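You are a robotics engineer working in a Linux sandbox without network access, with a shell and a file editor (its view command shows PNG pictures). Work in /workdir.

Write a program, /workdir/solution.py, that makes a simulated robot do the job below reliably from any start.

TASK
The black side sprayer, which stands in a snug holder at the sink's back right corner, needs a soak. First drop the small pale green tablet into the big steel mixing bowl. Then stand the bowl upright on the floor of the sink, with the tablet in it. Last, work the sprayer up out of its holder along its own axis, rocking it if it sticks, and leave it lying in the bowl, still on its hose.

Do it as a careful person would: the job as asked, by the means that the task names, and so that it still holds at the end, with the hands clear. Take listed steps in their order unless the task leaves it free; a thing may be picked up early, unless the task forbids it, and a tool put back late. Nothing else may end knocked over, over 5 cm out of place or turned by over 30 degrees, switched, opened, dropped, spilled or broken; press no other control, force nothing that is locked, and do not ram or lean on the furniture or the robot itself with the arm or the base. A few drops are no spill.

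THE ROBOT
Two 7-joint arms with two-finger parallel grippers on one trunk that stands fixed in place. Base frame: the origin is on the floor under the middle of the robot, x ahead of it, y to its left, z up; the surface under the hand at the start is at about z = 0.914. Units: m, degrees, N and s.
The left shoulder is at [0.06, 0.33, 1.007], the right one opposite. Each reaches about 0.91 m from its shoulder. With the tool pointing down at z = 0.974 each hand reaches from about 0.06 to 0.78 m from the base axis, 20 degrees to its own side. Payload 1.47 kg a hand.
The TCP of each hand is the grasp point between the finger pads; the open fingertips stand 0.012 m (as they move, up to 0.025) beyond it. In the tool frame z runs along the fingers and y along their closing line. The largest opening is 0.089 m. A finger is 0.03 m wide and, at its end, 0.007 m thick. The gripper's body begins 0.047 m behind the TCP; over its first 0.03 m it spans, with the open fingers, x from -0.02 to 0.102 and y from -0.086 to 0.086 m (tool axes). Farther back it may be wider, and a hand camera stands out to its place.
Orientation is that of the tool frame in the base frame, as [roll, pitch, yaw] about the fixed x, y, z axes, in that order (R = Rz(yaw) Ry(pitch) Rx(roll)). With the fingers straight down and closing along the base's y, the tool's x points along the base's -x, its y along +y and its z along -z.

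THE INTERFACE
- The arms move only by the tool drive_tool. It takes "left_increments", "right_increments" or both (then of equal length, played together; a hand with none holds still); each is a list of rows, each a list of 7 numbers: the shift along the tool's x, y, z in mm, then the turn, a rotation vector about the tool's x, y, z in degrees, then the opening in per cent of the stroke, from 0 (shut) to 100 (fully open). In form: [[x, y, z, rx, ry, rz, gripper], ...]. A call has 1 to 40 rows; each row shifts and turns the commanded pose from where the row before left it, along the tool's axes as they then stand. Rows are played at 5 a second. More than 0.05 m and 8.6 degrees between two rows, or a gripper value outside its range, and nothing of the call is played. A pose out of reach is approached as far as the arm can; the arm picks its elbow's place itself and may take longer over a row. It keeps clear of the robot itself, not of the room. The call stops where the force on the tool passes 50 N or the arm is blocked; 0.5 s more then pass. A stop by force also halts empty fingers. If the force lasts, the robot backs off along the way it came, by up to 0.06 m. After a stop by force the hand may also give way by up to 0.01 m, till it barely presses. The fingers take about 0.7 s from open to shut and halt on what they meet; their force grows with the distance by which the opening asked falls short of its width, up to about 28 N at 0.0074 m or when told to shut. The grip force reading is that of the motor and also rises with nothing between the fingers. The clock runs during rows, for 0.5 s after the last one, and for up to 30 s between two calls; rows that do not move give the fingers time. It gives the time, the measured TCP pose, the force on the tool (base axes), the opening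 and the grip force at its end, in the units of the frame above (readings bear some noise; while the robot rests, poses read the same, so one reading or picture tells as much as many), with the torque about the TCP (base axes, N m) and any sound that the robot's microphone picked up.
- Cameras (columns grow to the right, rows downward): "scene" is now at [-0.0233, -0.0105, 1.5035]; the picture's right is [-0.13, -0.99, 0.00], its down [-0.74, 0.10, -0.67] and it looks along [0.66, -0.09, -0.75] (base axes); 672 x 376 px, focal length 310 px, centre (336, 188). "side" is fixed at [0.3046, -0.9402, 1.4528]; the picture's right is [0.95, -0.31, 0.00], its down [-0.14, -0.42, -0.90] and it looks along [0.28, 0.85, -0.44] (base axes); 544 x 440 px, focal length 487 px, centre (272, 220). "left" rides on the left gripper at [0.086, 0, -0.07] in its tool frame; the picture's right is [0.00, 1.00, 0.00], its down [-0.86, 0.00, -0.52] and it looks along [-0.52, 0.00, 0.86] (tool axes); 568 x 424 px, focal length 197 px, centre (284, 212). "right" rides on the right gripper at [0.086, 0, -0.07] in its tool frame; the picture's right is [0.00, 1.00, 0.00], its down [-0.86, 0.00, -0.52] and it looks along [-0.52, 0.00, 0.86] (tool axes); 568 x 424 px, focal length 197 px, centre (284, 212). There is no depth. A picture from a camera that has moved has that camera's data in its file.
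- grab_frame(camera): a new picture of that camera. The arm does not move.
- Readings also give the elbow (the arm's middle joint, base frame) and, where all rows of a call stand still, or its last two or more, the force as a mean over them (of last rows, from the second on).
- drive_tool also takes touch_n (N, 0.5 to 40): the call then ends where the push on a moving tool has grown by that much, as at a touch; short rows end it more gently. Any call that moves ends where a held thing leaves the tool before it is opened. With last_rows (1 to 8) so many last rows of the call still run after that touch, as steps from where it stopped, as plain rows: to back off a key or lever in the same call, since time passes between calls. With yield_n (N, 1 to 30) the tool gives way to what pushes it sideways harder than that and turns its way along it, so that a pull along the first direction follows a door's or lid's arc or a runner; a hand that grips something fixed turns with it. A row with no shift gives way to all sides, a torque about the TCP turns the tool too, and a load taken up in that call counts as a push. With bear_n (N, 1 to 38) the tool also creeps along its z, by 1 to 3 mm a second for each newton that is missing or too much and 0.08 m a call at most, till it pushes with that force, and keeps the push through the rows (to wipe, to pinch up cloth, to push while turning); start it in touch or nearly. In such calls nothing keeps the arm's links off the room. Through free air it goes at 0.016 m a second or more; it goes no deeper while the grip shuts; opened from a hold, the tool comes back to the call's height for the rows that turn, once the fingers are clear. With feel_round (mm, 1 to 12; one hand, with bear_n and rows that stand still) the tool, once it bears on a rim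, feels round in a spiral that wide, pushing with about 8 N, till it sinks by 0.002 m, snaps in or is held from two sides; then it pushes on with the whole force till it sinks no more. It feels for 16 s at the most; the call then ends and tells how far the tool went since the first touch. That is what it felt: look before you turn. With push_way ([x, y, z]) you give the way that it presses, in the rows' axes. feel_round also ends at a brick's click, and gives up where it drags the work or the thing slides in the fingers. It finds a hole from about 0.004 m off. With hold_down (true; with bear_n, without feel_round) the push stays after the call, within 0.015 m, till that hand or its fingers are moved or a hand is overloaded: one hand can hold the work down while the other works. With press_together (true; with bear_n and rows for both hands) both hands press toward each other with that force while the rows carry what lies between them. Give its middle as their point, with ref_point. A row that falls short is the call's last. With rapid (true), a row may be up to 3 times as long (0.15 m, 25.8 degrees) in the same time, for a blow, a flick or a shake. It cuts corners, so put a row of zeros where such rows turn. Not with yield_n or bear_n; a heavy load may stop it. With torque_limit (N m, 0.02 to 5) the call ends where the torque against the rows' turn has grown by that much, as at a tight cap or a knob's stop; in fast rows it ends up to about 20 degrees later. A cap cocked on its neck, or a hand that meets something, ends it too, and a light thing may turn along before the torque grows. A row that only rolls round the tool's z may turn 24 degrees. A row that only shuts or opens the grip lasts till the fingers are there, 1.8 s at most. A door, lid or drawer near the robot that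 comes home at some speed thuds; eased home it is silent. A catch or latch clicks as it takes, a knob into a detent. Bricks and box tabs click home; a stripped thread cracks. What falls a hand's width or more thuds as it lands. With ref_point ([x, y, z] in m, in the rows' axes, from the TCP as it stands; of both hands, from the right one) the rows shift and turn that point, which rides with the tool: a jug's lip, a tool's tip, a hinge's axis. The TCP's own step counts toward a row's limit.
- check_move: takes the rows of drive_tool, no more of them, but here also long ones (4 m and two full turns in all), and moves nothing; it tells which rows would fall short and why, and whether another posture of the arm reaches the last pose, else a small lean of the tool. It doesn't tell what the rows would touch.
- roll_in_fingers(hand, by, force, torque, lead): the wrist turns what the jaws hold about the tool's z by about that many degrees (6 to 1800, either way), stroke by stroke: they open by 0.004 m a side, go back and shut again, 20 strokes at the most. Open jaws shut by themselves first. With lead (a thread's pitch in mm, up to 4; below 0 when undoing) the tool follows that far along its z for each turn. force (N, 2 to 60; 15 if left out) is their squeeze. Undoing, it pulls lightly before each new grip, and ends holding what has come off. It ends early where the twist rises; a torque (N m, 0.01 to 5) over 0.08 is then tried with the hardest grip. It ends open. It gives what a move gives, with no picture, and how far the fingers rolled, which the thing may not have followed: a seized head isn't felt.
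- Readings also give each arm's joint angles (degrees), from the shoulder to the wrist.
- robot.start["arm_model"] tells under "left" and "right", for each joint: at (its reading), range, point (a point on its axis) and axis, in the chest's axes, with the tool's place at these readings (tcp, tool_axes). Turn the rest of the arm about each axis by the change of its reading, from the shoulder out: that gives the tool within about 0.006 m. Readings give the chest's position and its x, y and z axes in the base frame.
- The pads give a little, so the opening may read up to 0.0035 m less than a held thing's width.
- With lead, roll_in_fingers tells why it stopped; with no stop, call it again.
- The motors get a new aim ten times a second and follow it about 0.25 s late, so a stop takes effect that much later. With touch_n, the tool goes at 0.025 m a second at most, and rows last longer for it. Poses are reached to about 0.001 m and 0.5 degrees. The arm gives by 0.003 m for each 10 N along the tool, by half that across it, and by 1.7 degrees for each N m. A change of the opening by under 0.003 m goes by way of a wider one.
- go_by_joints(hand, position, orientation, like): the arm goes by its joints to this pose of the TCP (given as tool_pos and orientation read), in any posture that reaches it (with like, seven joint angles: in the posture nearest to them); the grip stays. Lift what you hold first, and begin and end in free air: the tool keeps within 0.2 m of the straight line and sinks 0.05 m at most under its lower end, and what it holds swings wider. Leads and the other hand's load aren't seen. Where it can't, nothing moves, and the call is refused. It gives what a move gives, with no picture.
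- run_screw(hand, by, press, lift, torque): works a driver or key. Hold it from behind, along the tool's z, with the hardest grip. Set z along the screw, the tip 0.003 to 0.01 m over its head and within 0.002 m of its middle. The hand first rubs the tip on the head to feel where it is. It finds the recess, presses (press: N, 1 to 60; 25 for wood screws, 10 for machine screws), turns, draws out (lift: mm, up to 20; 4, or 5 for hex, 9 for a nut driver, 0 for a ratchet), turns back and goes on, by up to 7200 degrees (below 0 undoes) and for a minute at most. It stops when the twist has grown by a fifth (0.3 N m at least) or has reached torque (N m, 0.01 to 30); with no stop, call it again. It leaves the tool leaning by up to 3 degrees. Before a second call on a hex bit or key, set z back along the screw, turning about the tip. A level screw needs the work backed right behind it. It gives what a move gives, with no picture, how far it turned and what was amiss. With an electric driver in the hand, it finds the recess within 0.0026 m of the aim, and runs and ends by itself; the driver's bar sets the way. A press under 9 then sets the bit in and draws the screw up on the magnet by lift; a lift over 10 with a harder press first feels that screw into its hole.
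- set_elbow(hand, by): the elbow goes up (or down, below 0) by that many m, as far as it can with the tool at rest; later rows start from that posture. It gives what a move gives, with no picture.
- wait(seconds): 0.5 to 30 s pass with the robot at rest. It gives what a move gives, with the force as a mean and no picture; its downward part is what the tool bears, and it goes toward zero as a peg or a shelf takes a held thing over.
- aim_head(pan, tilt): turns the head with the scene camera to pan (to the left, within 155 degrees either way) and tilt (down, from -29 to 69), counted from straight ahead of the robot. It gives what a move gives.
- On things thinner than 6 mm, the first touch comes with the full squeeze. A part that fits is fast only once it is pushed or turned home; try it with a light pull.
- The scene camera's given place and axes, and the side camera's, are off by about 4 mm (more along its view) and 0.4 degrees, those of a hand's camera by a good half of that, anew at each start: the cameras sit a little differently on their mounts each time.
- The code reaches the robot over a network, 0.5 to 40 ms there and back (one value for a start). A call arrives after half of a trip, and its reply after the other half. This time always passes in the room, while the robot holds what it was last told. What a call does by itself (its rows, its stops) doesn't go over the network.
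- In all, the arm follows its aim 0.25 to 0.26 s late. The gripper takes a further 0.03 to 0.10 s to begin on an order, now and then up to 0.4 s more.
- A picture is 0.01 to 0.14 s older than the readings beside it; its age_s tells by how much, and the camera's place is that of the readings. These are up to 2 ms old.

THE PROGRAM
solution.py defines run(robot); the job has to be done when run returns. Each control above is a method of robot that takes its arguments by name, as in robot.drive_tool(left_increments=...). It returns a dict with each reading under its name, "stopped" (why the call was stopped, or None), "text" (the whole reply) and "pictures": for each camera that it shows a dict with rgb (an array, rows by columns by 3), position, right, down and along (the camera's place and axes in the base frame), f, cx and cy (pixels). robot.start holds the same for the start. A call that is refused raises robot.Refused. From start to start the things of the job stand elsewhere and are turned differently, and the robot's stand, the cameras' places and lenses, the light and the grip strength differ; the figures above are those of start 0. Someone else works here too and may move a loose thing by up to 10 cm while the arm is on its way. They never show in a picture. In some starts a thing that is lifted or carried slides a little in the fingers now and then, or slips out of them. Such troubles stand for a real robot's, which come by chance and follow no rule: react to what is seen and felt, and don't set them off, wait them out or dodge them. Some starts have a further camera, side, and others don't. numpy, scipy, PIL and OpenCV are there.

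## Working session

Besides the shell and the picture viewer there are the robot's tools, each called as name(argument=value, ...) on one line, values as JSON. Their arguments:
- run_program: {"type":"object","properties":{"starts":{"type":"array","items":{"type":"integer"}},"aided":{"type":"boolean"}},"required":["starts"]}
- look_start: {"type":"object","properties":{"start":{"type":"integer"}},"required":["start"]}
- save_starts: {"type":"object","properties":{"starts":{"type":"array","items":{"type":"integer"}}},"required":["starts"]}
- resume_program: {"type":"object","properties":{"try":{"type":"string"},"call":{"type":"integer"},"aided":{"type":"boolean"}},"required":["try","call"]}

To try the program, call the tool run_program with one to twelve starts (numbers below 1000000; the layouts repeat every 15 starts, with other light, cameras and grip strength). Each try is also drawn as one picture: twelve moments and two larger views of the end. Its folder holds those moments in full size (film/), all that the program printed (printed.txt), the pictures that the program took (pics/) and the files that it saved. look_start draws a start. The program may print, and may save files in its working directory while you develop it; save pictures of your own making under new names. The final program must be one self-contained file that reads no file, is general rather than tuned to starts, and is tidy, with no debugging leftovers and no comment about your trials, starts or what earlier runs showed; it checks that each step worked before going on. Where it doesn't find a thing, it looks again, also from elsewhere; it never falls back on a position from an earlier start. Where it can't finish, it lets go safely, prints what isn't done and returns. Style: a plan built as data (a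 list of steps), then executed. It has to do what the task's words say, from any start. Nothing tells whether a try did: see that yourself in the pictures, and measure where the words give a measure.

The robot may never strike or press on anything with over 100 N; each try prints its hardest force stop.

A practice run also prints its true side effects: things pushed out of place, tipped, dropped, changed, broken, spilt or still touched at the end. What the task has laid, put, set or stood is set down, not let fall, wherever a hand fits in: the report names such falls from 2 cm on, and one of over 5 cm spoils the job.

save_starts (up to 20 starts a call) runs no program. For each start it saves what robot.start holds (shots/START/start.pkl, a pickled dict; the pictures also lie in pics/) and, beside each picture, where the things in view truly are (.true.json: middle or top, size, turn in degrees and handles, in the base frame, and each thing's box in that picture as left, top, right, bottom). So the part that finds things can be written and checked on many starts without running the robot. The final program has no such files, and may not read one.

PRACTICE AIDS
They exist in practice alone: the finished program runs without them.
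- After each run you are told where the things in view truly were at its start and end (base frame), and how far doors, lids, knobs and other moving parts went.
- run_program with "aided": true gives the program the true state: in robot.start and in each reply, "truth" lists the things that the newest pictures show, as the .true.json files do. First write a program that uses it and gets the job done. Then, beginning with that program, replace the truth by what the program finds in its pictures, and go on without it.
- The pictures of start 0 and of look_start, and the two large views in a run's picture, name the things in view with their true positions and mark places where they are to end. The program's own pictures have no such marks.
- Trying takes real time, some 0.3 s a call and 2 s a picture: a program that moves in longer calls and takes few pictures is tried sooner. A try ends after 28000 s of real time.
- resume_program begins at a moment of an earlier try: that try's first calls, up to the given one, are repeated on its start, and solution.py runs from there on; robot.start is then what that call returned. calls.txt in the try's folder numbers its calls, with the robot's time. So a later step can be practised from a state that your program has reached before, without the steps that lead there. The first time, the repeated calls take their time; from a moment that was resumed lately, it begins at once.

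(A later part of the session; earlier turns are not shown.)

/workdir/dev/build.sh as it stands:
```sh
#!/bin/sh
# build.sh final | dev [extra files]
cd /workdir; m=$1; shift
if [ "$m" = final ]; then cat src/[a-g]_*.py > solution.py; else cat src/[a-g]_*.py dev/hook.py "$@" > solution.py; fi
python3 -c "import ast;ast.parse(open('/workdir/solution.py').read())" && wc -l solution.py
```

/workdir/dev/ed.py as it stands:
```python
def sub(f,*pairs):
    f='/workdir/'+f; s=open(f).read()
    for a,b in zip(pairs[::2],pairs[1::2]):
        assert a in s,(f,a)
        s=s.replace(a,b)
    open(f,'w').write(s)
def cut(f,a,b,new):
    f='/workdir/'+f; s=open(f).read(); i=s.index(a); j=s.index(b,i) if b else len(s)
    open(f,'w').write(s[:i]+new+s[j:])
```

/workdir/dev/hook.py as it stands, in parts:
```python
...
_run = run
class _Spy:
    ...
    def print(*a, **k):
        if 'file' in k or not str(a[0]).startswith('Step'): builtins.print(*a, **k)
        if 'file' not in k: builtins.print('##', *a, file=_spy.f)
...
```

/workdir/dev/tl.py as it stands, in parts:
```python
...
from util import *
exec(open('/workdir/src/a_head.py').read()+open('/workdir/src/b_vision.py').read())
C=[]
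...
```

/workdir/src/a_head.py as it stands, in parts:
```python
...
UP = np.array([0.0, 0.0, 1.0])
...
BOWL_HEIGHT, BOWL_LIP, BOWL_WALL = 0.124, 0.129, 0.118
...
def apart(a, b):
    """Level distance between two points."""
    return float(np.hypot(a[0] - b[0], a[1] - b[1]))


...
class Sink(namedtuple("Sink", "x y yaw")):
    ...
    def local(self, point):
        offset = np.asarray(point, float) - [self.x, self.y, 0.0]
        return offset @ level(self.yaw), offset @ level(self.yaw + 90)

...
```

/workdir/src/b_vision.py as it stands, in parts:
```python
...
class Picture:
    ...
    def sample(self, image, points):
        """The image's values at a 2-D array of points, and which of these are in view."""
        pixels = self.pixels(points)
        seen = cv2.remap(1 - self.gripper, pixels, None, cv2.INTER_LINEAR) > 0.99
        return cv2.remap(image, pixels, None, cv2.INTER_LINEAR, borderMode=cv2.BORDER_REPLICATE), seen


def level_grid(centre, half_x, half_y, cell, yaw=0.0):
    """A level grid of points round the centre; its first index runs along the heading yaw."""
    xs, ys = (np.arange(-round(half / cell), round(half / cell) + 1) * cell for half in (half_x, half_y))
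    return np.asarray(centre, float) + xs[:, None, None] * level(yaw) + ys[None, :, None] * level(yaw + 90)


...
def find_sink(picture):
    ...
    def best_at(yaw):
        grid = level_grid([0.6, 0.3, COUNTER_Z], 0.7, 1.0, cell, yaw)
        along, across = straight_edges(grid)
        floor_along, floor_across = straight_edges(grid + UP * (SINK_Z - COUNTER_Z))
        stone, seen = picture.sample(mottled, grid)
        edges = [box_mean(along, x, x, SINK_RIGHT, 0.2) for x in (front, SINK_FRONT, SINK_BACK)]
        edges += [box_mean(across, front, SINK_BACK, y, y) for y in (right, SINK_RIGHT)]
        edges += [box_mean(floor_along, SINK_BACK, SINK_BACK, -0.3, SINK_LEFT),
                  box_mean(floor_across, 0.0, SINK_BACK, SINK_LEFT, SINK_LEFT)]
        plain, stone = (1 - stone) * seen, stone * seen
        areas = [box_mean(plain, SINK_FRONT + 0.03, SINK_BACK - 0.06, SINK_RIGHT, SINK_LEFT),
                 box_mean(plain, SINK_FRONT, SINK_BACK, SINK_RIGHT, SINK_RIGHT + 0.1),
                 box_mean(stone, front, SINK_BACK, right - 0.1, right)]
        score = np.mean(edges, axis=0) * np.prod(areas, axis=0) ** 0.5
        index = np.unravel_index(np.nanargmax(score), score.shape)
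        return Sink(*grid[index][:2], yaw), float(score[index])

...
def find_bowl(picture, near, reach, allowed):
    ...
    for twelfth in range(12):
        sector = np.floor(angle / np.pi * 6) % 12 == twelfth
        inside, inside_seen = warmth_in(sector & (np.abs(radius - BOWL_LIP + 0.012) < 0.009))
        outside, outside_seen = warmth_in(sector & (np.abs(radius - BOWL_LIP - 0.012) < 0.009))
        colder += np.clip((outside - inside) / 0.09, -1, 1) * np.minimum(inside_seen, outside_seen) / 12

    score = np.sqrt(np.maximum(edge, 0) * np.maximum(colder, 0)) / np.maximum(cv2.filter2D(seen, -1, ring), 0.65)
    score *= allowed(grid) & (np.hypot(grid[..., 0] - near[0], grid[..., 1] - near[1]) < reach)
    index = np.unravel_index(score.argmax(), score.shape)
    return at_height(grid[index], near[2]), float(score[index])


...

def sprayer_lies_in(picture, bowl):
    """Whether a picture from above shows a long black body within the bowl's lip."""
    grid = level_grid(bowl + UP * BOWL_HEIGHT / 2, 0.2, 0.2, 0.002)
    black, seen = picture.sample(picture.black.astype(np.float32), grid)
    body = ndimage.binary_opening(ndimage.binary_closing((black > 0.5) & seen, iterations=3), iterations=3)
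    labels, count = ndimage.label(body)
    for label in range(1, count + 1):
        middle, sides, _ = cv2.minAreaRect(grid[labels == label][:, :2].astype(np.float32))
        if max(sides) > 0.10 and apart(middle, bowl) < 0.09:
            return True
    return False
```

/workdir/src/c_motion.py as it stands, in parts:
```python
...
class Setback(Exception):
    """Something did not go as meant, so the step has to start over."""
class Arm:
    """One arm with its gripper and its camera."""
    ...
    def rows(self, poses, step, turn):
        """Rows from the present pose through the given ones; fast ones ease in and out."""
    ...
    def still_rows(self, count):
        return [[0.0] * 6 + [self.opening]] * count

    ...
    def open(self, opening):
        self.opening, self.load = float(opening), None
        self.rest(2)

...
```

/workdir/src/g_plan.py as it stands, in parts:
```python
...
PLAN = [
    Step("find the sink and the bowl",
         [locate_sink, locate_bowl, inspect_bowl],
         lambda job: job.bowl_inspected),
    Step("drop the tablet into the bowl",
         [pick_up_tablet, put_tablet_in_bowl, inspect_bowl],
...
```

View /workdir/v.png

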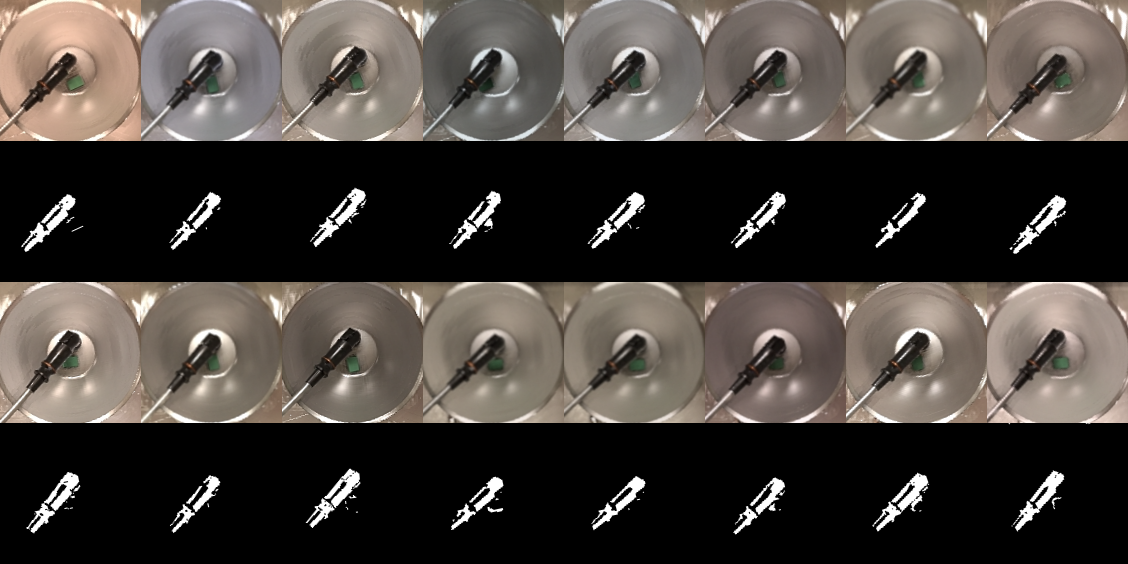

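```bash
cd /workdir; python3 - <<'EOF'
exec(open('dev/ed.py').read())
cut('src/b_vision.py','def sprayer_lies_in',None,'''def sprayer_lies_in(picture, bowl):
    """Whether a picture from above shows a black body as big as the sprayer well within the bowl's lip."""
    cell = 0.002
    grid = level_grid(bowl + UP * BOWL_HEIGHT / 2, 0.1, 0.1, cell)
    black, seen = picture.sample(picture.black.astype(np.float32), grid)
    body = grid[(black > 0.5) & seen & (np.linalg.norm((grid - bowl)[..., :2], axis=2) < 0.1)]
    return len(body) * cell ** 2 > 0.0011 and apart(body.mean(axis=0), bowl) < 0.065


''')
EOF
python3 dev/tl.py | head -3; cat dev/x4.py; cat runs/028_start85/log.txt | grep -v "TRUE\|find_" | cut -c1-62 | sed -n '1,110p'
```

```text
187 41
[20. 21. 22. 23. 24. 24. 24. 25. 25. 25. 25. 25. 25. 26. 26. 27. 27. 27.
 28. 28. 28. 28. 28. 29. 29. 29. 29. 29. 30. 30. 30. 30. 31. 31. 32. 32.
def _dev_run(robot):
    job=Job(robot); arm=job.arm=job.left; arm.opening=0.; arm.load='sprayer'
    job.sink=arm.sink=Sink(0.59,0.4,0); job.bowl=np.array([0.557,0.428,SINK_Z])
    arm.open(80); arm.rest(8); arm.look(); job.back_out(); arm.park(); robot.aim_head(pan=15,tilt=45); robot.grab_frame(camera='scene')
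    arm.tuck(-15); arm.move(job.view_of(job.sink.point(0.0,-0.23,0))); arm.look(); arm.park()
## Step: find the sink and the bowl
1 3.5 l g 305 176 1249 | -180 -0 -32 F 0.3 1.1 0.1 T 0.00 0.00
2 5.8 l g 250 549 1249 | 180 0 49 F -0.1 -0.2 -1.1 T 0.01 -0.0
3 9.2 r g 294 -159 1250 | -180 0 36 F -0.1 -1.0 -0.7 T 0.01 -0
4 11.6 r g 250 -549 1249 | -180 0 -49 F -0.2 0.2 0.7 T 0.01 -0
6 PIC 1 scene
8 PIC 2 scene
9 17.1 r g 333 -234 1249 | -180 0 19 F -0.6 -0.3 -0.2 T -0.02 
10 19.8 r d 515 -171 1113 | 180 0 19 F 0.4 -0.2 0.5 T 0.06 -0.
11 PIC 3 right
    sprayer_lies_in False
12 PIC 4 right
13 21.9 r d 439 -144 1153 | 180 0 19 F 0.6 -0.7 0.2 T -0.01 0.
14 PIC 5 right
15 23.7 r d 474 -241 1154 | 180 0 19 F 0.7 -0.4 0.3 T -0.01 -0
16 PIC 6 right
## Step: drop the tablet into the bowl
17 25.6 r g 344 -269 1248 | 180 0 12 F -0.4 -0.7 -0.2 T 0.00 0
18 28.2 r g 251 -549 1249 | -180 -0 -49 F -0.8 0.3 0.1 T 0.02 
20 PIC 7 scene
21 31.3 r g 330 -434 1248 | 180 0 -21 F 0.3 -0.5 1.0 T -0.02 0
22 34.6 r d 666 -560 1114 | -175 -8 -49 F -0.8 0.3 0.4 T 0.03 
23 PIC 8 right
24 38.7 r dt 677 -561 1032 | -174 -6 -67 F -0.5 -0.4 0.5 T 0.0
25 PIC 9 right
26 42.7 r dt 674 -559 972 | -180 0 -67 F 0.2 0.6 -0.4 T -0.02 
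27 PIC 10 right
28 44.9 r dt 676 -561 941 | 180 -0 -67 F -0.3 0.4 -0.4 T 0.03 
29 46.2 r d 676 -561 940 | 180 -0 -67 F -0.1 -0.9 -0.4 T -0.02
30 48.7 r d 677 -561 1114 | -171 -8 -67 F 0.8 0.3 -0.5 T -0.02
31 52.8 r d 512 -168 1113 | -180 0 19 F -0.2 0.3 -0.7 T 0.00 0
32 PIC 11 right
33 54.7 r d 526 -164 1078 | 180 -20 20 F 0.8 -1.2 -0.2 T -0.02
34 59.9 r dt 526 -165 966 | 180 -20 20 F 0.5 -1.4 -0.1 T 0.01 
35 62.0 r dt 526 -163 946 | 180 -20 20 F -0.4 0.3 1.6 T 0.01 0
36 63.4 r d 525 -164 949 | 180 -20 20 F -0.5 -0.5 0.1 T -0.04 
37 64.9 r d 525 -164 949 | 180 -20 20 F -0.7 -0.2 -0.6 T -0.01
38 67.2 r d 525 -163 1081 | -180 -20 20 F 0.5 -0.3 0.3 T -0.01
39 68.9 r d 513 -168 1113 | 180 -0 19 F -0.4 1.2 0.3 T -0.01 0
40 PIC 12 right
    sprayer_lies_in False
## Step: stand the bowl in the sink
41 70.4 r g 333 -233 1249 | 180 -0 20 F -0.9 -0.3 0.0 T 0.01 -
42 72.4 r g 250 -549 1249 | -180 0 -49 F 0.0 0.1 0.4 T -0.02 0
43 74.9 l g 254 115 1249 | -180 0 -48 F 0.4 0.2 -0.5 T -0.01 0
44 78.6 l d 416 -63 1114 | 168 0 42 F 0.6 0.1 0.2 T 0.01 0.01 
45 PIC 13 left
46 81.2 l dt 420 -75 1073 | 168 0 42 F 0.0 0.1 -0.2 T 0.00 -0.
47 PIC 14 left
48 84.6 l dt 428 -86 1013 | 168 0 42 F 0.4 -0.4 -0.7 T 0.01 -0
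49 85.9 l d 428 -86 1013 | 168 0 41 F -0.1 0.9 0.6 T 0.00 0.05
50 87.6 l d 427 -86 1041 | 168 -0 41 F 0.2 0.5 -3.0 T 0.34 0.2
51 90.3 l d 533 18 1043 | 168 0 34 F 0.8 0.5 -3.1 T 0.39 0.25 
52 94.2 l d 534 280 1039 | 168 0 35 F -0.1 0.5 -4.2 T 0.39 0.2
53 97.5 l d 535 319 823 | 168 -0 34 F -0.3 0.4 -3.7 T 0.40 0.2
54 100.8 l d 538 529 823 | 168 0 35 F 0.5 0.7 -3.2 T 0.37 0.28
55 103.3 l dt 538 530 799 | 168 1 34 F -0.4 0.2 -2.8 T 0.32 0.
56 104.6 l d 539 529 799 | 168 -0 34 F 0.4 -1.3 -0.2 T 0.01 -0
57 108.3 l d 532 541 1114 | 168 -0 34 F -0.2 0.2 1.1 T -0.01 0
58 110.2 l d 541 430 1115 | 180 -13 12 F -0.4 0.6 0.9 T 0.03 0
59 PIC 15 left
    sprayer_lies_in False
## Step: lay the sprayer in the bowl
60 112.1 l g 343 389 1250 | 180 -0 12 F -0.4 0.3 0.5 T 0.01 0.
61 113.6 l g 250 550 1249 | -180 0 49 F 0.5 0.1 0.3 T 0.02 0.0
63 PIC 16 scene
64 116.7 l g 337 244 1249 | -180 -0 -17 F -0.7 0.4 0.0 T -0.03
65 119.7 l g 748 75 1090 | -179 75 -180 F 0.1 0.0 -0.7 T 0.00 
66 121.0 l d 748 75 1091 | -180 75 180 F -0.4 0.4 -0.5 T 0.04 
67 122.9 l d 788 165 1020 | -180 75 180 F -0.2 0.3 -0.1 T -0.0
68 PIC 17 left
69 124.7 l d 826 74 1010 | 178 75 178 F -0.4 0.0 1.0 T -0.01 -
70 PIC 18 left
71 126.1 l d 845 80 1008 | -179 75 180 F -0.2 0.2 0.8 T 0.02 -
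72 128.8 l dt 895 79 995 | -179 75 -180 F 0.1 0.6 -1.0 T 0.00 
73 130.1 l d 896 79 995 | -179 75 -179 F 0.1 0.6 0.0 T -0.03 -
74 131.4 l d 896 79 995 | -179 75 -179 F 0.4 -0.1 1.0 T 0.00 0
75 133.3 l dt 896 78 1015 | -179 75 -180 F 0.5 0.0 -2.5 T 0.04
76 134.6 l d 896 78 1015 | -179 75 -180 F 0.4 0.2 -2.0 T 0.00 
77 136.6 l dt 896 79 1035 | -179 75 -180 F 0.5 -1.0 -1.9 T -0.
78 137.9 l d 896 79 1035 | -179 75 -180 F 0.5 0.0 -3.1 T -0.02
79 139.8 l dt 896 79 1056 | -179 76 -180 F -0.8 0.6 -1.2 T 0.0
80 146.3 l d 629 170 1294 | -115 52 -111 F 1.5 0.0 -1.5 T 0.07
81 150.4 l d 550 249 1115 | -145 -3 -86 F 2.0 0.5 -1.6 T 0.05 
82 151.2 l s 550 249 1115 | -145 -3 -86 F 1.0 -0.4 -1.5 T 0.01
83 155.1 l d 591 440 944 | 158 -30 -49 F 3.3 -3.1 -1.2 T 0.05 
84 156.4 l d 590 443 946 | 158 -30 -49 F 4.1 -3.9 -1.2 T 0.06 
85 PIC 19 left
86 159.0 l d 594 448 886 | 158 -30 -50 F 2.3 -2.7 -0.4 T -0.05
87 PIC 20 left
88 160.5 l d 594 447 876 | 158 -30 -50 F 2.6 -1.7 -0.3 T -0.03
89 164.2 l dt 596 445 835 | 158 -31 -50 F 3.0 -3.3 -0.6 T -0.0
90 166.5 l dt 600 442 817 | 158 -31 -50 F 2.7 -3.0 -0.5 T -0.0
91 168.2 l dt 601 439 807 | 158 -32 -50 F 3.2 -2.7 0.2 T -0.08
92 169.9 l dt 603 437 798 | 158 -32 -50 F 2.5 -2.9 0.4 T -0.06
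93 171.3 l dt 604 435 794 | 158 -32 -50 F 2.9 -2.7 -0.2 T -0.0
94 172.6 l dt 604 434 792 | 158 -32 -50 F 3.5 -2.8 0.4 T -0.11
95 173.9 l dt 605 433 789 | 158 -32 -50 F 3.0 -2.2 -0.4 T -0.0
96 175.2 l d 604 434 789 | 158 -32 -50 F 0.5 0.1 0.5 T 0.01 0.
97 179.3 l d 542 490 1114 | 158 -32 -50 F 0.4 0.2 0.6 T 0.01 0
98 182.6 l d 541 431 1113 | -180 -13 12 F 0.4 -0.2 0.8 T -0.03
99 PIC 21 left
    sprayer_lies_in True
## Step: take the hands clear
100 184.4 l g 343 389 1249 | 180 -0 12 F -0.7 0.8 0.9 T 0.05 -
101 185.8 l g 250 550 1249 | -180 0 49 F -0.2 0.4 0.1 T 0.04 -
## The sprayer lies in the bowl in the sink, with the tablet.
```

```bash
cd /workdir; cat > dev/x7.py <<'EOF'
# fault injection: let the load go after a random carried distance
_drive = Arm.drive
_left = {}
def _faulty(self, rows, **options):
    if self.load in _left:
        for k, row in enumerate(rows):
            _left[self.load] -= np.linalg.norm(row[:3]) / 1000
            if _left[self.load] < 0:
                del _left[self.load]; key = f"{self.name}_increments"
                if k: self.robot.drive_tool(**{key: rows[:k]})
                r = self.robot.drive_tool(**{key: [[0.] * 6 + [70.]] * 3})
                print('INJECTED drop of', self.load, 'at sink', np.round(self.sink.local(r[self.name + '_tool_pos']), 2), 'z', r[self.name + '_tool_pos'][2])
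                _drive(self, self.still_rows(2)); raise Setback('injected, still held')
    return _drive(self, rows, **options)
Arm.drive = _faulty
def _dev_run(robot):
    rng = np.random.default_rng(int(np.asarray(robot.start['pictures']['scene']['rgb']).sum()))
    for name, (a, b) in FAULTS.items(): _left[name] = rng.uniform(a, b)
    if STOP_AFTER: del PLAN[STOP_AFTER:-1]
    _run(robot)
EOF
echo "FAULTS={'tablet':(0.05,0.55)}; STOP_AFTER=3" > dev/p.py; sh dev/build.sh dev dev/x7.py dev/p.py
```

```text
1096 solution.py
```

run_program(starts=[1,2,3,4,5,6,7,8], aided=true)

```text
start 1: the program ran to its end; ended at 106 s after 61 calls; force stops 0; side effects: none; picture: runs/029_start1/film.png
truly, at the start (base frame, m): dishwasher tablet middle [0.369, -0.507, 0.921], turned 42.0 degrees; steel mixing bowl middle [0.555, -0.159, 0.976], turned -42.0 degrees; sink top [0.49, 0.45, 0.695], turned -90.0 degrees; side sprayer middle [0.767, 0.139, 0.999], turned -90.0 degrees; sprayer trigger middle [0.731, 0.131, 1.032], slid to -0.0 (shut 0.0, open 0.005)
truly, at the end (base frame, m): dishwasher tablet middle [0.502, 0.492, 0.706], turned -13.0 degrees; steel mixing bowl middle [0.471, 0.489, 0.757], turned -52.0 degrees; sink top [0.49, 0.45, 0.695], turned -90.0 degrees; side sprayer middle [0.767, 0.139, 0.999], turned -90.0 degrees; sponge middle [0.385, -0.74, 0.93]
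truly, parts that move: sprayer trigger slides from 0 (shut) to 5 (open) mm: -0 at the start, -0 to -0 on the way, -0 at the end; cloth drawer slides from 0 (shut) to 380 (open) mm: 0 at the start, 0 to 0 on the way, 0 at the end; tap lever turns from 0 (shut) to 56 (open) degrees: 0 at the start, 0 to 0 on the way, 0 at the end; tap temperature dial turns from 0 (shut) to 75 (open) degrees: 0 at the start, 0 to 0 on the way, 0 at the end; right sink door turns from 0 (shut) to 120 (open) degrees: 0 at the start, 0 to 0 on the way, 0 at the end; soap pump slides from 0 (shut) to 14 (open) mm: -0 at the start, -0 to -0 on the way, -0 at the end
INJECTED drop of tablet at sink [ 0.03 -0.66] z 1.1133
Setback: the tablet slipped out of the fingers
The sprayer lies in the bowl in the sink, with the tablet.

start 2: the program ran to its end; ended at 164 s after 91 calls; force stops 0; side effects: none; picture: runs/029_start2/film.png
truly, at the start (base frame, m): dishwasher tablet middle [0.441, -0.655, 0.921], turned 69.0 degrees; steel mixing bowl middle [0.637, -0.218, 0.976], turned 140.0 degrees; sink top [0.59, 0.35, 0.695], turned -90.0 degrees; side sprayer middle [0.867, 0.039, 0.999], turned -90.0 degrees; sprayer trigger middle [0.831, 0.031, 1.032], slid to -0.0 (shut 0.0, open 0.005)
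truly, at the end (base frame, m): dishwasher tablet middle [0.588, 0.4, 0.706], turned 88.0 degrees; steel mixing bowl middle [0.568, 0.4, 0.757], turned 127.0 degrees; sink top [0.59, 0.35, 0.695], turned -90.0 degrees; side sprayer middle [0.867, 0.039, 0.999], turned -90.0 degrees
truly, parts that move: sprayer trigger slides from 0 (shut) to 5 (open) mm: -0 at the start, -0 to -0 on the way, -0 at the end; dishwasher start button slides from 0 (shut) to 3 (open) mm: -0 at the start, -0 to -0 on the way, -0 at the end; cloth drawer slides from 0 (shut) to 380 (open) mm: 0 at the start, 0 to 0 on the way, 0 at the end; dishwasher power button slides from 0 (shut) to 3 (open) mm: -0 at the start, -0 to -0 on the way, -0 at the end; tap lever turns from 0 (shut) to 56 (open) degrees: 0 at the start, 0 to 0 on the way, 0 at the end; tap temperature dial turns from 0 (shut) to 75 (open) degrees: 0 at the start, 0 to 0 on the way, 0 at the end; right sink door turns from 0 (shut) to 120 (open) degrees: 0 at the start, 0 to 0 on the way, 0 at the end; soap pump slides from 0 (shut) to 14 (open) mm: -0 at the start, -0 to -0 on the way, -0 at the end
INJECTED drop of tablet at sink [-0.15 -1.02] z 0.9913
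Setback: the tablet slipped out of the fingers
The sprayer lies in the bowl in the sink, with the tablet.

start 3: the program ran to its end; ended at 162 s after 91 calls; force stops 0; side effects: none; picture: runs/029_start3/film.png
truly, at the start (base frame, m): dishwasher tablet middle [0.292, -0.349, 0.921], turned 48.0 degrees; steel mixing bowl middle [0.558, -0.216, 0.976], turned -8.0 degrees; sink top [0.49, 0.55, 0.695], turned -90.0 degrees; side sprayer middle [0.768, 0.239, 0.999], turned -90.0 degrees
truly, at the end (base frame, m): dishwasher tablet middle [0.483, 0.585, 0.706], turned 8.0 degrees; steel mixing bowl middle [0.465, 0.584, 0.757], turned -15.0 degrees; sink top [0.49, 0.55, 0.695], turned -90.0 degrees; side sprayer middle [0.768, 0.239, 0.999], turned -90.0 degrees; sponge middle [0.385, -0.64, 0.93]
truly, parts that move: dishwasher power button slides from 0 (shut) to 3 (open) mm: -0 at the start, -0 to -0 on the way, -0 at the end; sprayer trigger slides from 0 (shut) to 5 (open) mm: -0 at the start, -0 to -0 on the way, -0 at the end; tap lever turns from 0 (shut) to 56 (open) degrees: 0 at the start, 0 to 0 on the way, 0 at the end; tap temperature dial turns from 0 (shut) to 75 (open) degrees: 0 at the start, 0 to 0 on the way, 0 at the end; right sink door turns from 0 (shut) to 120 (open) degrees: 0 at the start, 0 to 0 on the way, 0 at the end; soap pump slides from 0 (shut) to 14 (open) mm: -0 at the start, -0 to -0 on the way, -0 at the end
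solution.py:233: RuntimeWarning: invalid value encountered in sqrt
  score = np.mean(edges, axis=0) * np.prod(areas, axis=0) ** 0.5
INJECTED drop of tablet at sink [-0.2 -0.9] z 1.0415
Setback: the tablet slipped out of the fingers
The sprayer lies in the bowl in the sink, with the tablet.

start 4: the program ran to its end; ended at 131 s after 74 calls; force stops 0; side effects: none; picture: runs/029_start4/film.png
truly, at the start (base frame, m): dishwasher tablet middle [0.391, -0.514, 0.921], turned 120.0 degrees; steel mixing bowl middle [0.605, -0.297, 0.976], turned -100.0 degrees; sink top [0.64, 0.5, 0.695], turned -90.0 degrees; side sprayer middle [0.917, 0.189, 0.999], turned -90.0 degrees
truly, at the end (base frame, m): dishwasher tablet middle [0.613, 0.553, 0.706], turned 61.0 degrees; steel mixing bowl middle [0.604, 0.538, 0.757], turned -99.0 degrees; sink top [0.64, 0.5, 0.695], turned -90.0 degrees; side sprayer middle [0.917, 0.189, 0.999], turned -90.0 degrees
truly, parts that move: dishwasher start button slides from 0 (shut) to 3 (open) mm: -0 at the start, -0 to -0 on the way, -0 at the end; cloth drawer slides from 0 (shut) to 380 (open) mm: 0 at the start, 0 to 0 on the way, 0 at the end; dishwasher power button slides from 0 (shut) to 3 (open) mm: -0 at the start, -0 to -0 on the way, -0 at the end; sprayer trigger slides from 0 (shut) to 5 (open) mm: -0 at the start, -0 to -0 on the way, -0 at the end; tap lever turns from 0 (shut) to 56 (open) degrees: 0 at the start, 0 to 0 on the way, 0 at the end; tap temperature dial turns from 0 (shut) to 75 (open) degrees: 0 at the start, 0 to 0 on the way, 0 at the end; right sink door turns from 0 (shut) to 120 (open) degrees: 0 at the start, 0 to 0 on the way, 0 at the end; soap pump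 slides from 0 (shut) to 14 (open) mm: -0 at the start, -0 to -0 on the way, -0 at the end
INJECTED drop of tablet at sink [-0.12 -0.88] z 1.1138
Setback: the tablet slipped out of the fingers
The sprayer lies in the bowl in the sink, with the tablet.

start 5: the program ran to its end; ended at 203 s after 111 calls; force stops 0; side effects: none; picture: runs/029_start5/film.png
truly, at the start (base frame, m): dishwasher tablet middle [0.477, -0.645, 0.921], turned 20.0 degrees; steel mixing bowl middle [0.62, -0.125, 0.976], turned -178.0 degrees; sink top [0.64, 0.4, 0.695], turned -90.0 degrees; side sprayer middle [0.917, 0.089, 0.999], turned -90.0 degrees
truly, at the end (base frame, m): dishwasher tablet middle [0.643, 0.423, 0.706], turned 57.0 degrees; steel mixing bowl middle [0.615, 0.448, 0.757], turned 136.0 degrees; sink top [0.64, 0.4, 0.695], turned -90.0 degrees; side sprayer middle [0.917, 0.089, 0.999], turned -90.0 degrees
truly, parts that move: sprayer trigger slides from 0 (shut) to 5 (open) mm: -0 at the start, -0 to -0 on the way, -0 at the end; dishwasher power button slides from 0 (shut) to 3 (open) mm: -0 at the start, -0 to -0 on the way, -0 at the end; dishwasher start button slides from 0 (shut) to 3 (open) mm: -0 at the start, -0 to -0 on the way, -0 at the end; cloth drawer slides from 0 (shut) to 380 (open) mm: 0 at the start, 0 to 0 on the way, 0 at the end; tap lever turns from 0 (shut) to 56 (open) degrees: 0 at the start, 0 to 0 on the way, 0 at the end; tap temperature dial turns from 0 (shut) to 75 (open) degrees: 0 at the start, 0 to 0 on the way, 0 at the end; right sink door turns from 0 (shut) to 120 (open) degrees: 0 at the start, 0 to 0 on the way, 0 at the end; soap pump slides from 0 (shut) to 14 (open) mm: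 -0 at the start, -0 to -0 on the way, -0 at the end
INJECTED drop of tablet at sink [-0.09 -0.8 ] z 1.1148
Setback: the tablet slipped out of the fingers
Setback: the bowl did not hang well in the fingers
The sprayer lies in the bowl in the sink, with the tablet.

start 6: the program ran to its end; ended at 191 s after 104 calls; force stops 0; side effects: none; picture: runs/029_start6/film.png
truly, at the start (base frame, m): dishwasher tablet middle [0.415, -0.583, 0.921], turned -49.0 degrees; steel mixing bowl middle [0.722, -0.254, 0.976], turned -36.0 degrees; sink top [0.64, 0.45, 0.695], turned -90.0 degrees; side sprayer middle [0.917, 0.139, 0.999], turned -90.0 degrees
truly, at the end (base frame, m): dishwasher tablet middle [0.642, 0.489, 0.706], turned 10.0 degrees; steel mixing bowl middle [0.619, 0.491, 0.757], turned -33.0 degrees; sink top [0.64, 0.45, 0.695], turned -90.0 degrees; side sprayer middle [0.917, 0.139, 0.999], turned -90.0 degrees
truly, parts that move: sprayer trigger slides from 0 (shut) to 5 (open) mm: -0 at the start, -0 to -0 on the way, -0 at the end; cloth drawer slides from 0 (shut) to 380 (open) mm: 0 at the start, 0 to 0 on the way, 0 at the end; dishwasher power button slides from 0 (shut) to 3 (open) mm: -0 at the start, -0 to -0 on the way, -0 at the end; tap lever turns from 0 (shut) to 56 (open) degrees: 0 at the start, 0 to 0 on the way, 0 at the end; tap temperature dial turns from 0 (shut) to 75 (open) degrees: 0 at the start, 0 to 0 on the way, 0 at the end; right sink door turns from 0 (shut) to 120 (open) degrees: 0 at the start, 0 to 0 on the way, 0 at the end; soap pump slides from 0 (shut) to 14 (open) mm: -0 at the start, -0 to -0 on the way, -0 at the end
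INJECTED drop of tablet at sink [-0.25 -1.03] z 1.0398
Setback: the tablet slipped out of the fingers
The sprayer lies in the bowl in the sink, with the tablet.

start 7: the program ran to its end; ended at 164 s after 90 calls; force stops 0; side effects: none; picture: runs/029_start7/film.png
truly, at the start (base frame, m): dishwasher tablet middle [0.434, -0.382, 0.921], turned 168.0 degrees; steel mixing bowl middle [0.48, -0.19, 0.976], turned -169.0 degrees; sink top [0.64, 0.35, 0.695], turned -90.0 degrees; side sprayer middle [0.917, 0.039, 0.999], turned -90.0 degrees
truly, at the end (base frame, m): dishwasher tablet middle [0.649, 0.412, 0.706], turned 107.0 degrees; steel mixing bowl middle [0.625, 0.411, 0.757], turned -172.0 degrees; sink top [0.64, 0.35, 0.695], turned -90.0 degrees; side sprayer middle [0.917, 0.039, 0.999], turned -90.0 degrees
truly, parts that move: dishwasher power button slides from 0 (shut) to 3 (open) mm: -0 at the start, -0 to -0 on the way, -0 at the end; dishwasher start button slides from 0 (shut) to 3 (open) mm: -0 at the start, -0 to -0 on the way, -0 at the end; sprayer trigger slides from 0 (shut) to 5 (open) mm: -0 at the start, -0 to -0 on the way, -0 at the end; tap lever turns from 0 (shut) to 56 (open) degrees: 0 at the start, 0 to 0 on the way, 0 at the end; tap temperature dial turns from 0 (shut) to 75 (open) degrees: 0 at the start, 0 to 0 on the way, 0 at the end; right sink door turns from 0 (shut) to 120 (open) degrees: 0 at the start, 0 to 0 on the way, 0 at the end; soap pump slides from 0 (shut) to 14 (open) mm: -0 at the start, -0 to -0 on the way, -0 at the end
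INJECTED drop of tablet at sink [-0.21 -0.7 ] z 1.1141
Setback: the tablet slipped out of the fingers
The sprayer lies in the bowl in the sink, with the tablet.

start 8: the program ran to its end; ended at 162 s after 90 calls; force stops 0; side effects: none; picture: runs/029_start8/film.png
truly, at the start (base frame, m): dishwasher tablet middle [0.513, -0.635, 0.921], turned 174.0 degrees; steel mixing bowl middle [0.51, -0.141, 0.976], turned -4.0 degrees; sink top [0.59, 0.4, 0.695], turned -90.0 degrees; side sprayer middle [0.867, 0.089, 0.999], turned -90.0 degrees
truly, at the end (base frame, m): dishwasher tablet middle [0.586, 0.436, 0.706], turned -166.0 degrees; steel mixing bowl middle [0.566, 0.435, 0.757], turned -12.0 degrees; sink top [0.59, 0.4, 0.695], turned -90.0 degrees; side sprayer middle [0.867, 0.089, 0.999], turned -90.0 degrees
truly, parts that move: sprayer trigger slides from 0 (shut) to 5 (open) mm: -0 at the start, -0 to -0 on the way, -0 at the end; cloth drawer slides from 0 (shut) to 380 (open) mm: 0 at the start, 0 to 0 on the way, 0 at the end; tap lever turns from 0 (shut) to 56 (open) degrees: 0 at the start, 0 to 0 on the way, 0 at the end; tap temperature dial turns from 0 (shut) to 75 (open) degrees: 0 at the start, 0 to 0 on the way, 0 at the end; right sink door turns from 0 (shut) to 120 (open) degrees: 0 at the start, 0 to 0 on the way, 0 at the end; soap pump slides from 0 (shut) to 14 (open) mm: -0 at the start, -0 to -0 on the way, -0 at the end
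INJECTED drop of tablet at sink [-0.09 -0.92] z 1.1147
Setback: the tablet slipped out of the fingers
The sprayer lies in the bowl in the sink, with the tablet.
```

```bash
cd /workdir; for r in runs/029*; do echo $r $(grep "TRUE  tablet" $r/log.txt | tail -1 | sed 's/.*tilt//'); done; python3 - <<'EOF'
exec(open('dev/ed.py').read())
sub('src/b_vision.py','np.prod(areas, axis=0) ** 0.5','np.abs(np.prod(areas, axis=0)) ** 0.5','np.nanargmax(score)','score.argmax()')
EOF
echo "FAULTS={'bowl':(0.03,0.75)}; STOP_AFTER=3" > dev/p.py; sh dev/build.sh dev dev/x7.py dev/p.py
```

```text
runs/029_start1 180 [0.699, 0.714]
runs/029_start2 0 [0.699, 0.714]
runs/029_start3 0 [0.699, 0.714]
runs/029_start4 0 [0.699, 0.714]
runs/029_start5 0 [0.699, 0.714]
runs/029_start6 0 [0.699, 0.714]
runs/029_start7 0 [0.699, 0.714]
runs/029_start8 0 [0.699, 0.714]
1096 solution.py
```

run_program(starts=[9,10,11,12,13,14,0,1], aided=true)

```text
start 9: the program ran to its end; ended at 175 s after 95 calls; force stops 0; side effects: none; picture: runs/030_start9/film.png
truly, at the start (base frame, m): dishwasher tablet middle [0.379, -0.392, 0.921], turned -157.0 degrees; steel mixing bowl middle [0.632, -0.31, 0.976], turned -13.0 degrees; sink top [0.59, 0.45, 0.695], turned -90.0 degrees; side sprayer middle [0.867, 0.139, 0.999], turned -90.0 degrees
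truly, at the end (base frame, m): dishwasher tablet middle [0.605, 0.496, 0.706], turned -86.0 degrees; steel mixing bowl middle [0.566, 0.488, 0.757], turned 35.0 degrees; sink top [0.59, 0.45, 0.695], turned -90.0 degrees; side sprayer middle [0.867, 0.139, 0.999], turned -90.0 degrees; sponge middle [0.485, -0.74, 0.93]
truly, parts that move: dishwasher start button slides from 0 (shut) to 3 (open) mm: -0 at the start, -0 to -0 on the way, -0 at the end; dishwasher power button slides from 0 (shut) to 3 (open) mm: -0 at the start, -0 to -0 on the way, -0 at the end; sprayer trigger slides from 0 (shut) to 5 (open) mm: -0 at the start, -0 to -0 on the way, -0 at the end; tap lever turns from 0 (shut) to 56 (open) degrees: 0 at the start, 0 to 0 on the way, 0 at the end; tap temperature dial turns from 0 (shut) to 75 (open) degrees: 0 at the start, 0 to 0 on the way, 0 at the end; soap pump slides from 0 (shut) to 14 (open) mm: -0 at the start, -0 to -0 on the way, -0 at the end; right sink door turns from 0 (shut) to 120 (open) degrees: 0 at the start, 0 to 0 on the way, 0 at the end
INJECTED drop of bowl at sink [-0.09 -0.11] z 1.0363
Setback: the bowl slipped out of the fingers
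The sprayer lies in the bowl in the sink, with the tablet.

start 10: the program ran to its end; ended at 147 s after 82 calls; force stops 0; side effects: none; picture: runs/030_start10/film.png
truly, at the start (base frame, m): dishwasher tablet middle [0.676, -0.563, 0.921], turned -157.0 degrees; steel mixing bowl middle [0.514, -0.169, 0.976], turned 71.0 degrees; sink top [0.64, 0.4, 0.695], turned -90.0 degrees; side sprayer middle [0.917, 0.089, 0.999], turned -90.0 degrees
truly, at the end (base frame, m): dishwasher tablet middle [0.581, 0.455, 0.706], turned -71.0 degrees; steel mixing bowl middle [0.602, 0.444, 0.757], turned 76.0 degrees; sink top [0.64, 0.4, 0.695], turned -90.0 degrees; side sprayer middle [0.917, 0.089, 0.999], turned -90.0 degrees
truly, parts that move: dishwasher power button slides from 0 (shut) to 3 (open) mm: -0 at the start, -0 to -0 on the way, -0 at the end; sprayer trigger slides from 0 (shut) to 5 (open) mm: -0 at the start, -0 to -0 on the way, -0 at the end; dishwasher start button slides from 0 (shut) to 3 (open) mm: -0 at the start, -0 to -0 on the way, -0 at the end; tap lever turns from 0 (shut) to 56 (open) degrees: 0 at the start, 0 to 0 on the way, 0 at the end; tap temperature dial turns from 0 (shut) to 75 (open) degrees: 0 at the start, 0 to 0 on the way, 0 at the end; right sink door turns from 0 (shut) to 120 (open) degrees: 0 at the start, 0 to 0 on the way, 0 at the end; soap pump slides from 0 (shut) to 14 (open) mm: -0 at the start, -0 to -0 on the way, -0 at the end
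INJECTED drop of bowl at sink [-0.09 -0.1 ] z 0.9511
Setback: the bowl slipped out of the fingers
The sprayer lies in the bowl in the sink, with the tablet.

start 11: the program ran to its end; ended at 175 s after 95 calls; force stops 0; side effects: none; picture: runs/030_start11/film.png
truly, at the start (base frame, m): dishwasher tablet middle [0.604, -0.566, 0.921], turned 164.0 degrees; steel mixing bowl middle [0.752, -0.236, 0.976], turned -131.0 degrees; sink top [0.64, 0.4, 0.695], turned -90.0 degrees; side sprayer middle [0.917, 0.089, 0.999], turned -90.0 degrees
truly, at the end (base frame, m): dishwasher tablet middle [0.627, 0.457, 0.706], turned -168.0 degrees; steel mixing bowl middle [0.606, 0.452, 0.757], turned -127.0 degrees; sink top [0.64, 0.4, 0.695], turned -90.0 degrees; side sprayer middle [0.917, 0.089, 0.999], turned -90.0 degrees
truly, parts that move: sprayer trigger slides from 0 (shut) to 5 (open) mm: -0 at the start, -0 to -0 on the way, -0 at the end; tap lever turns from 0 (shut) to 56 (open) degrees: 0 at the start, 0 to 0 on the way, 0 at the end; tap temperature dial turns from 0 (shut) to 75 (open) degrees: 0 at the start, 0 to 0 on the way, 0 at the end; right sink door turns from 0 (shut) to 120 (open) degrees: 0 at the start, 0 to 0 on the way, 0 at the end; soap pump slides from 0 (shut) to 14 (open) mm: -0 at the start, -0 to -0 on the way, -0 at the end
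INJECTED drop of bowl at sink [-0.16 -0.47] z 1.0136
Setback: injected, still held
Setback: the bowl did not hang well in the fingers
The sprayer lies in the bowl in the sink, with the tablet.

start 12: the program ran to its end; ended at 149 s after 84 calls; force stops 0; side effects: none; picture: runs/030_start12/film.png
truly, at the start (base frame, m): dishwasher tablet middle [0.394, -0.583, 0.921], turned 158.0 degrees; steel mixing bowl middle [0.624, -0.272, 0.976], turned 7.0 degrees; sink top [0.64, 0.35, 0.695], turned -90.0 degrees; side sprayer middle [0.917, 0.039, 0.999], turned -90.0 degrees
truly, at the end (base frame, m): dishwasher tablet middle [0.642, 0.391, 0.706], turned -172.0 degrees; steel mixing bowl middle [0.618, 0.39, 0.757], turned 10.0 degrees; sink top [0.64, 0.35, 0.695], turned -90.0 degrees; side sprayer middle [0.917, 0.039, 0.999], turned -90.0 degrees
truly, parts that move: sprayer trigger slides from 0 (shut) to 5 (open) mm: -0 at the start, -0 to -0 on the way, -0 at the end; dishwasher power button slides from 0 (shut) to 3 (open) mm: -0 at the start, -0 to -0 on the way, -0 at the end; dishwasher start button slides from 0 (shut) to 3 (open) mm: -0 at the start, -0 to -0 on the way, -0 at the end; tap lever turns from 0 (shut) to 56 (open) degrees: 0 at the start, 0 to 0 on the way, 0 at the end; tap temperature dial turns from 0 (shut) to 75 (open) degrees: 0 at the start, 0 to 0 on the way, 0 at the end; right sink door turns from 0 (shut) to 120 (open) degrees: 0 at the start, 0 to 0 on the way, 0 at the end; soap pump slides from 0 (shut) to 14 (open) mm: -0 at the start, -0 to -0 on the way, -0 at the end
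INJECTED drop of bowl at sink [-0.19 -0.58] z 1.0304
Setback: injected, still held
Setback: the bowl did not hang well in the fingers
The sprayer lies in the bowl in the sink, with the tablet.

start 13: the program ran to its end; ended at 152 s after 85 calls; force stops 0; side effects: none; picture: runs/030_start13/film.png
truly, at the start (base frame, m): dishwasher tablet middle [0.377, -0.365, 0.921], turned -137.0 degrees; steel mixing bowl middle [0.596, -0.212, 0.976], turned 79.0 degrees; sink top [0.49, 0.35, 0.695], turned -90.0 degrees; side sprayer middle [0.767, 0.039, 0.999], turned -90.0 degrees; sprayer trigger middle [0.731, 0.031, 1.032], slid to -0.0 (shut 0.0, open 0.005)
truly, at the end (base frame, m): dishwasher tablet middle [0.482, 0.385, 0.706], turned -102.0 degrees; steel mixing bowl middle [0.461, 0.394, 0.757], turned 56.0 degrees; sink top [0.49, 0.35, 0.695], turned -90.0 degrees; side sprayer middle [0.767, 0.039, 0.999], turned -90.0 degrees
truly, parts that move: sprayer trigger slides from 0 (shut) to 5 (open) mm: -0 at the start, -0 to -0 on the way, -0 at the end; dishwasher power button slides from 0 (shut) to 3 (open) mm: -0 at the start, -0 to -0 on the way, -0 at the end; dishwasher start button slides from 0 (shut) to 3 (open) mm: -0 at the start, -0 to -0 on the way, -0 at the end; tap lever turns from 0 (shut) to 56 (open) degrees: 0 at the start, 0 to 0 on the way, 0 at the end; tap temperature dial turns from 0 (shut) to 75 (open) degrees: 0 at the start, 0 to 0 on the way, 0 at the end; right sink door turns from 0 (shut) to 120 (open) degrees: 0 at the start, 0 to 0 on the way, 0 at the end; soap pump slides from 0 (shut) to 14 (open) mm: -0 at the start, -0 to -0 on the way, -0 at the end
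INJECTED drop of bowl at sink [-0.09 -0.3 ] z 1.0431
Setback: injected, still held
Setback: the bowl did not hang well in the fingers
The sprayer lies in the bowl in the sink, with the tablet.

start 14: the program ran to its end; ended at 149 s after 82 calls; force stops 0; side effects: none; picture: runs/030_start14/film.png
truly, at the start (base frame, m): dishwasher tablet middle [0.473, -0.449, 0.921], turned 94.0 degrees; steel mixing bowl middle [0.547, -0.177, 0.976], turned 127.0 degrees; sink top [0.59, 0.4, 0.695], turned -90.0 degrees; side sprayer middle [0.867, 0.089, 0.999], turned -90.0 degrees
truly, at the end (base frame, m): dishwasher tablet middle [0.554, 0.463, 0.706], turned 93.0 degrees; steel mixing bowl middle [0.556, 0.437, 0.757], turned 116.0 degrees; sink top [0.59, 0.4, 0.695], turned -90.0 degrees; side sprayer middle [0.867, 0.089, 0.999], turned -90.0 degrees
truly, parts that move: sprayer trigger slides from 0 (shut) to 5 (open) mm: -0 at the start, -0 to -0 on the way, -0 at the end; tap lever turns from 0 (shut) to 56 (open) degrees: 0 at the start, 0 to 0 on the way, 0 at the end; tap temperature dial turns from 0 (shut) to 75 (open) degrees: 0 at the start, 0 to 0 on the way, 0 at the end; right sink door turns from 0 (shut) to 120 (open) degrees: 0 at the start, 0 to 0 on the way, 0 at the end; soap pump slides from 0 (shut) to 14 (open) mm: -0 at the start, -0 to -0 on the way, -0 at the end
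INJECTED drop of bowl at sink [-0.1  -0.08] z 0.8791
Setback: the bowl slipped out of the fingers
The sprayer lies in the bowl in the sink, with the tablet.

start 0: the program ran to its end; ended at 150 s after 82 calls; force stops 0; side effects: none; picture: runs/030_start0/film.png
truly, at the start (base frame, m): dishwasher tablet middle [0.602, -0.494, 0.921], turned -158.0 degrees; steel mixing bowl middle [0.554, -0.243, 0.976], turned -42.0 degrees; sink top [0.64, 0.45, 0.695], turned -90.0 degrees; side sprayer middle [0.917, 0.139, 0.999], turned -90.0 degrees
truly, at the end (base frame, m): dishwasher tablet middle [0.604, 0.506, 0.706], turned 147.0 degrees; steel mixing bowl middle [0.615, 0.488, 0.757], turned -49.0 degrees; sink top [0.64, 0.45, 0.695], turned -90.0 degrees; side sprayer middle [0.917, 0.139, 0.999], turned -90.0 degrees
truly, parts that move: dishwasher power button slides from 0 (shut) to 3 (open) mm: -0 at the start, -0 to -0 on the way, -0 at the end; dishwasher start button slides from 0 (shut) to 3 (open) mm: -0 at the start, -0 to -0 on the way, -0 at the end; sprayer trigger slides from 0 (shut) to 5 (open) mm: -0 at the start, -0 to -0 on the way, -0 at the end; tap lever turns from 0 (shut) to 56 (open) degrees: 0 at the start, 0 to 0 on the way, 0 at the end; tap temperature dial turns from 0 (shut) to 75 (open) degrees: 0 at the start, 0 to 0 on the way, 0 at the end; right sink door turns from 0 (shut) to 120 (open) degrees: 0 at the start, 0 to 0 on the way, 0 at the end; soap pump slides from 0 (shut) to 14 (open) mm: -0 at the start, -0 to -0 on the way, -0 at the end
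INJECTED drop of bowl at sink [-0.1 -0.1] z 0.9875
Setback: the bowl slipped out of the fingers
The sprayer lies in the bowl in the sink, with the tablet.

start 1: the program ran to its end; ended at 306 s after 140 calls; force stops 2, the hardest at 50 N; side effects: none; picture: runs/030_start1/film.png
truly, at the start (base frame, m): dishwasher tablet middle [0.369, -0.507, 0.921], turned 42.0 degrees; steel mixing bowl middle [0.555, -0.159, 0.976], turned -42.0 degrees; sink top [0.49, 0.45, 0.695], turned -90.0 degrees; side sprayer middle [0.767, 0.139, 0.999], turned -90.0 degrees; sprayer trigger middle [0.731, 0.131, 1.032], slid to -0.0 (shut 0.0, open 0.005)
truly, at the end (base frame, m): dishwasher tablet middle [0.498, 0.314, 0.706], turned 104.0 degrees; steel mixing bowl middle [0.475, 0.318, 0.757], turned -52.0 degrees; sink top [0.49, 0.45, 0.695], turned -90.0 degrees; side sprayer middle [0.767, 0.139, 0.999], turned -90.0 degrees; sponge middle [0.385, -0.74, 0.93]
truly, parts that move: sprayer trigger slides from 0 (shut) to 5 (open) mm: -0 at the start, -0 to -0 on the way, -0 at the end; cloth drawer slides from 0 (shut) to 380 (open) mm: 0 at the start, 0 to 0 on the way, 0 at the end; tap lever turns from 0 (shut) to 56 (open) degrees: 0 at the start, 0 to 0 on the way, 0 at the end; tap temperature dial turns from 0 (shut) to 75 (open) degrees: 0 at the start, 0 to 0 on the way, 0 at the end; right sink door turns from 0 (shut) to 120 (open) degrees: 0 at the start, 0 to 0 on the way, 0 at the end
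INJECTED drop of bowl at sink [-0.1  -0.03] z 0.8249
Setback: injected, still held
Setback: the bowl did not hang well in the fingers
Setback: the hand could not get round the bowl's rim
Setback: the right hand did not arrive (stopped in row 9 (right hand): the force on the tool passed its limit at 50 N (the readings are from after the stop); the commanded pose is now the measured one)
Setback: the right hand did not arrive (stopped in row 5 (right hand): the force on the tool passed its limit at 50 N (the readings are from after the stop); the commanded pose is now the measured one)
Not done: stand the bowl in the sink
```

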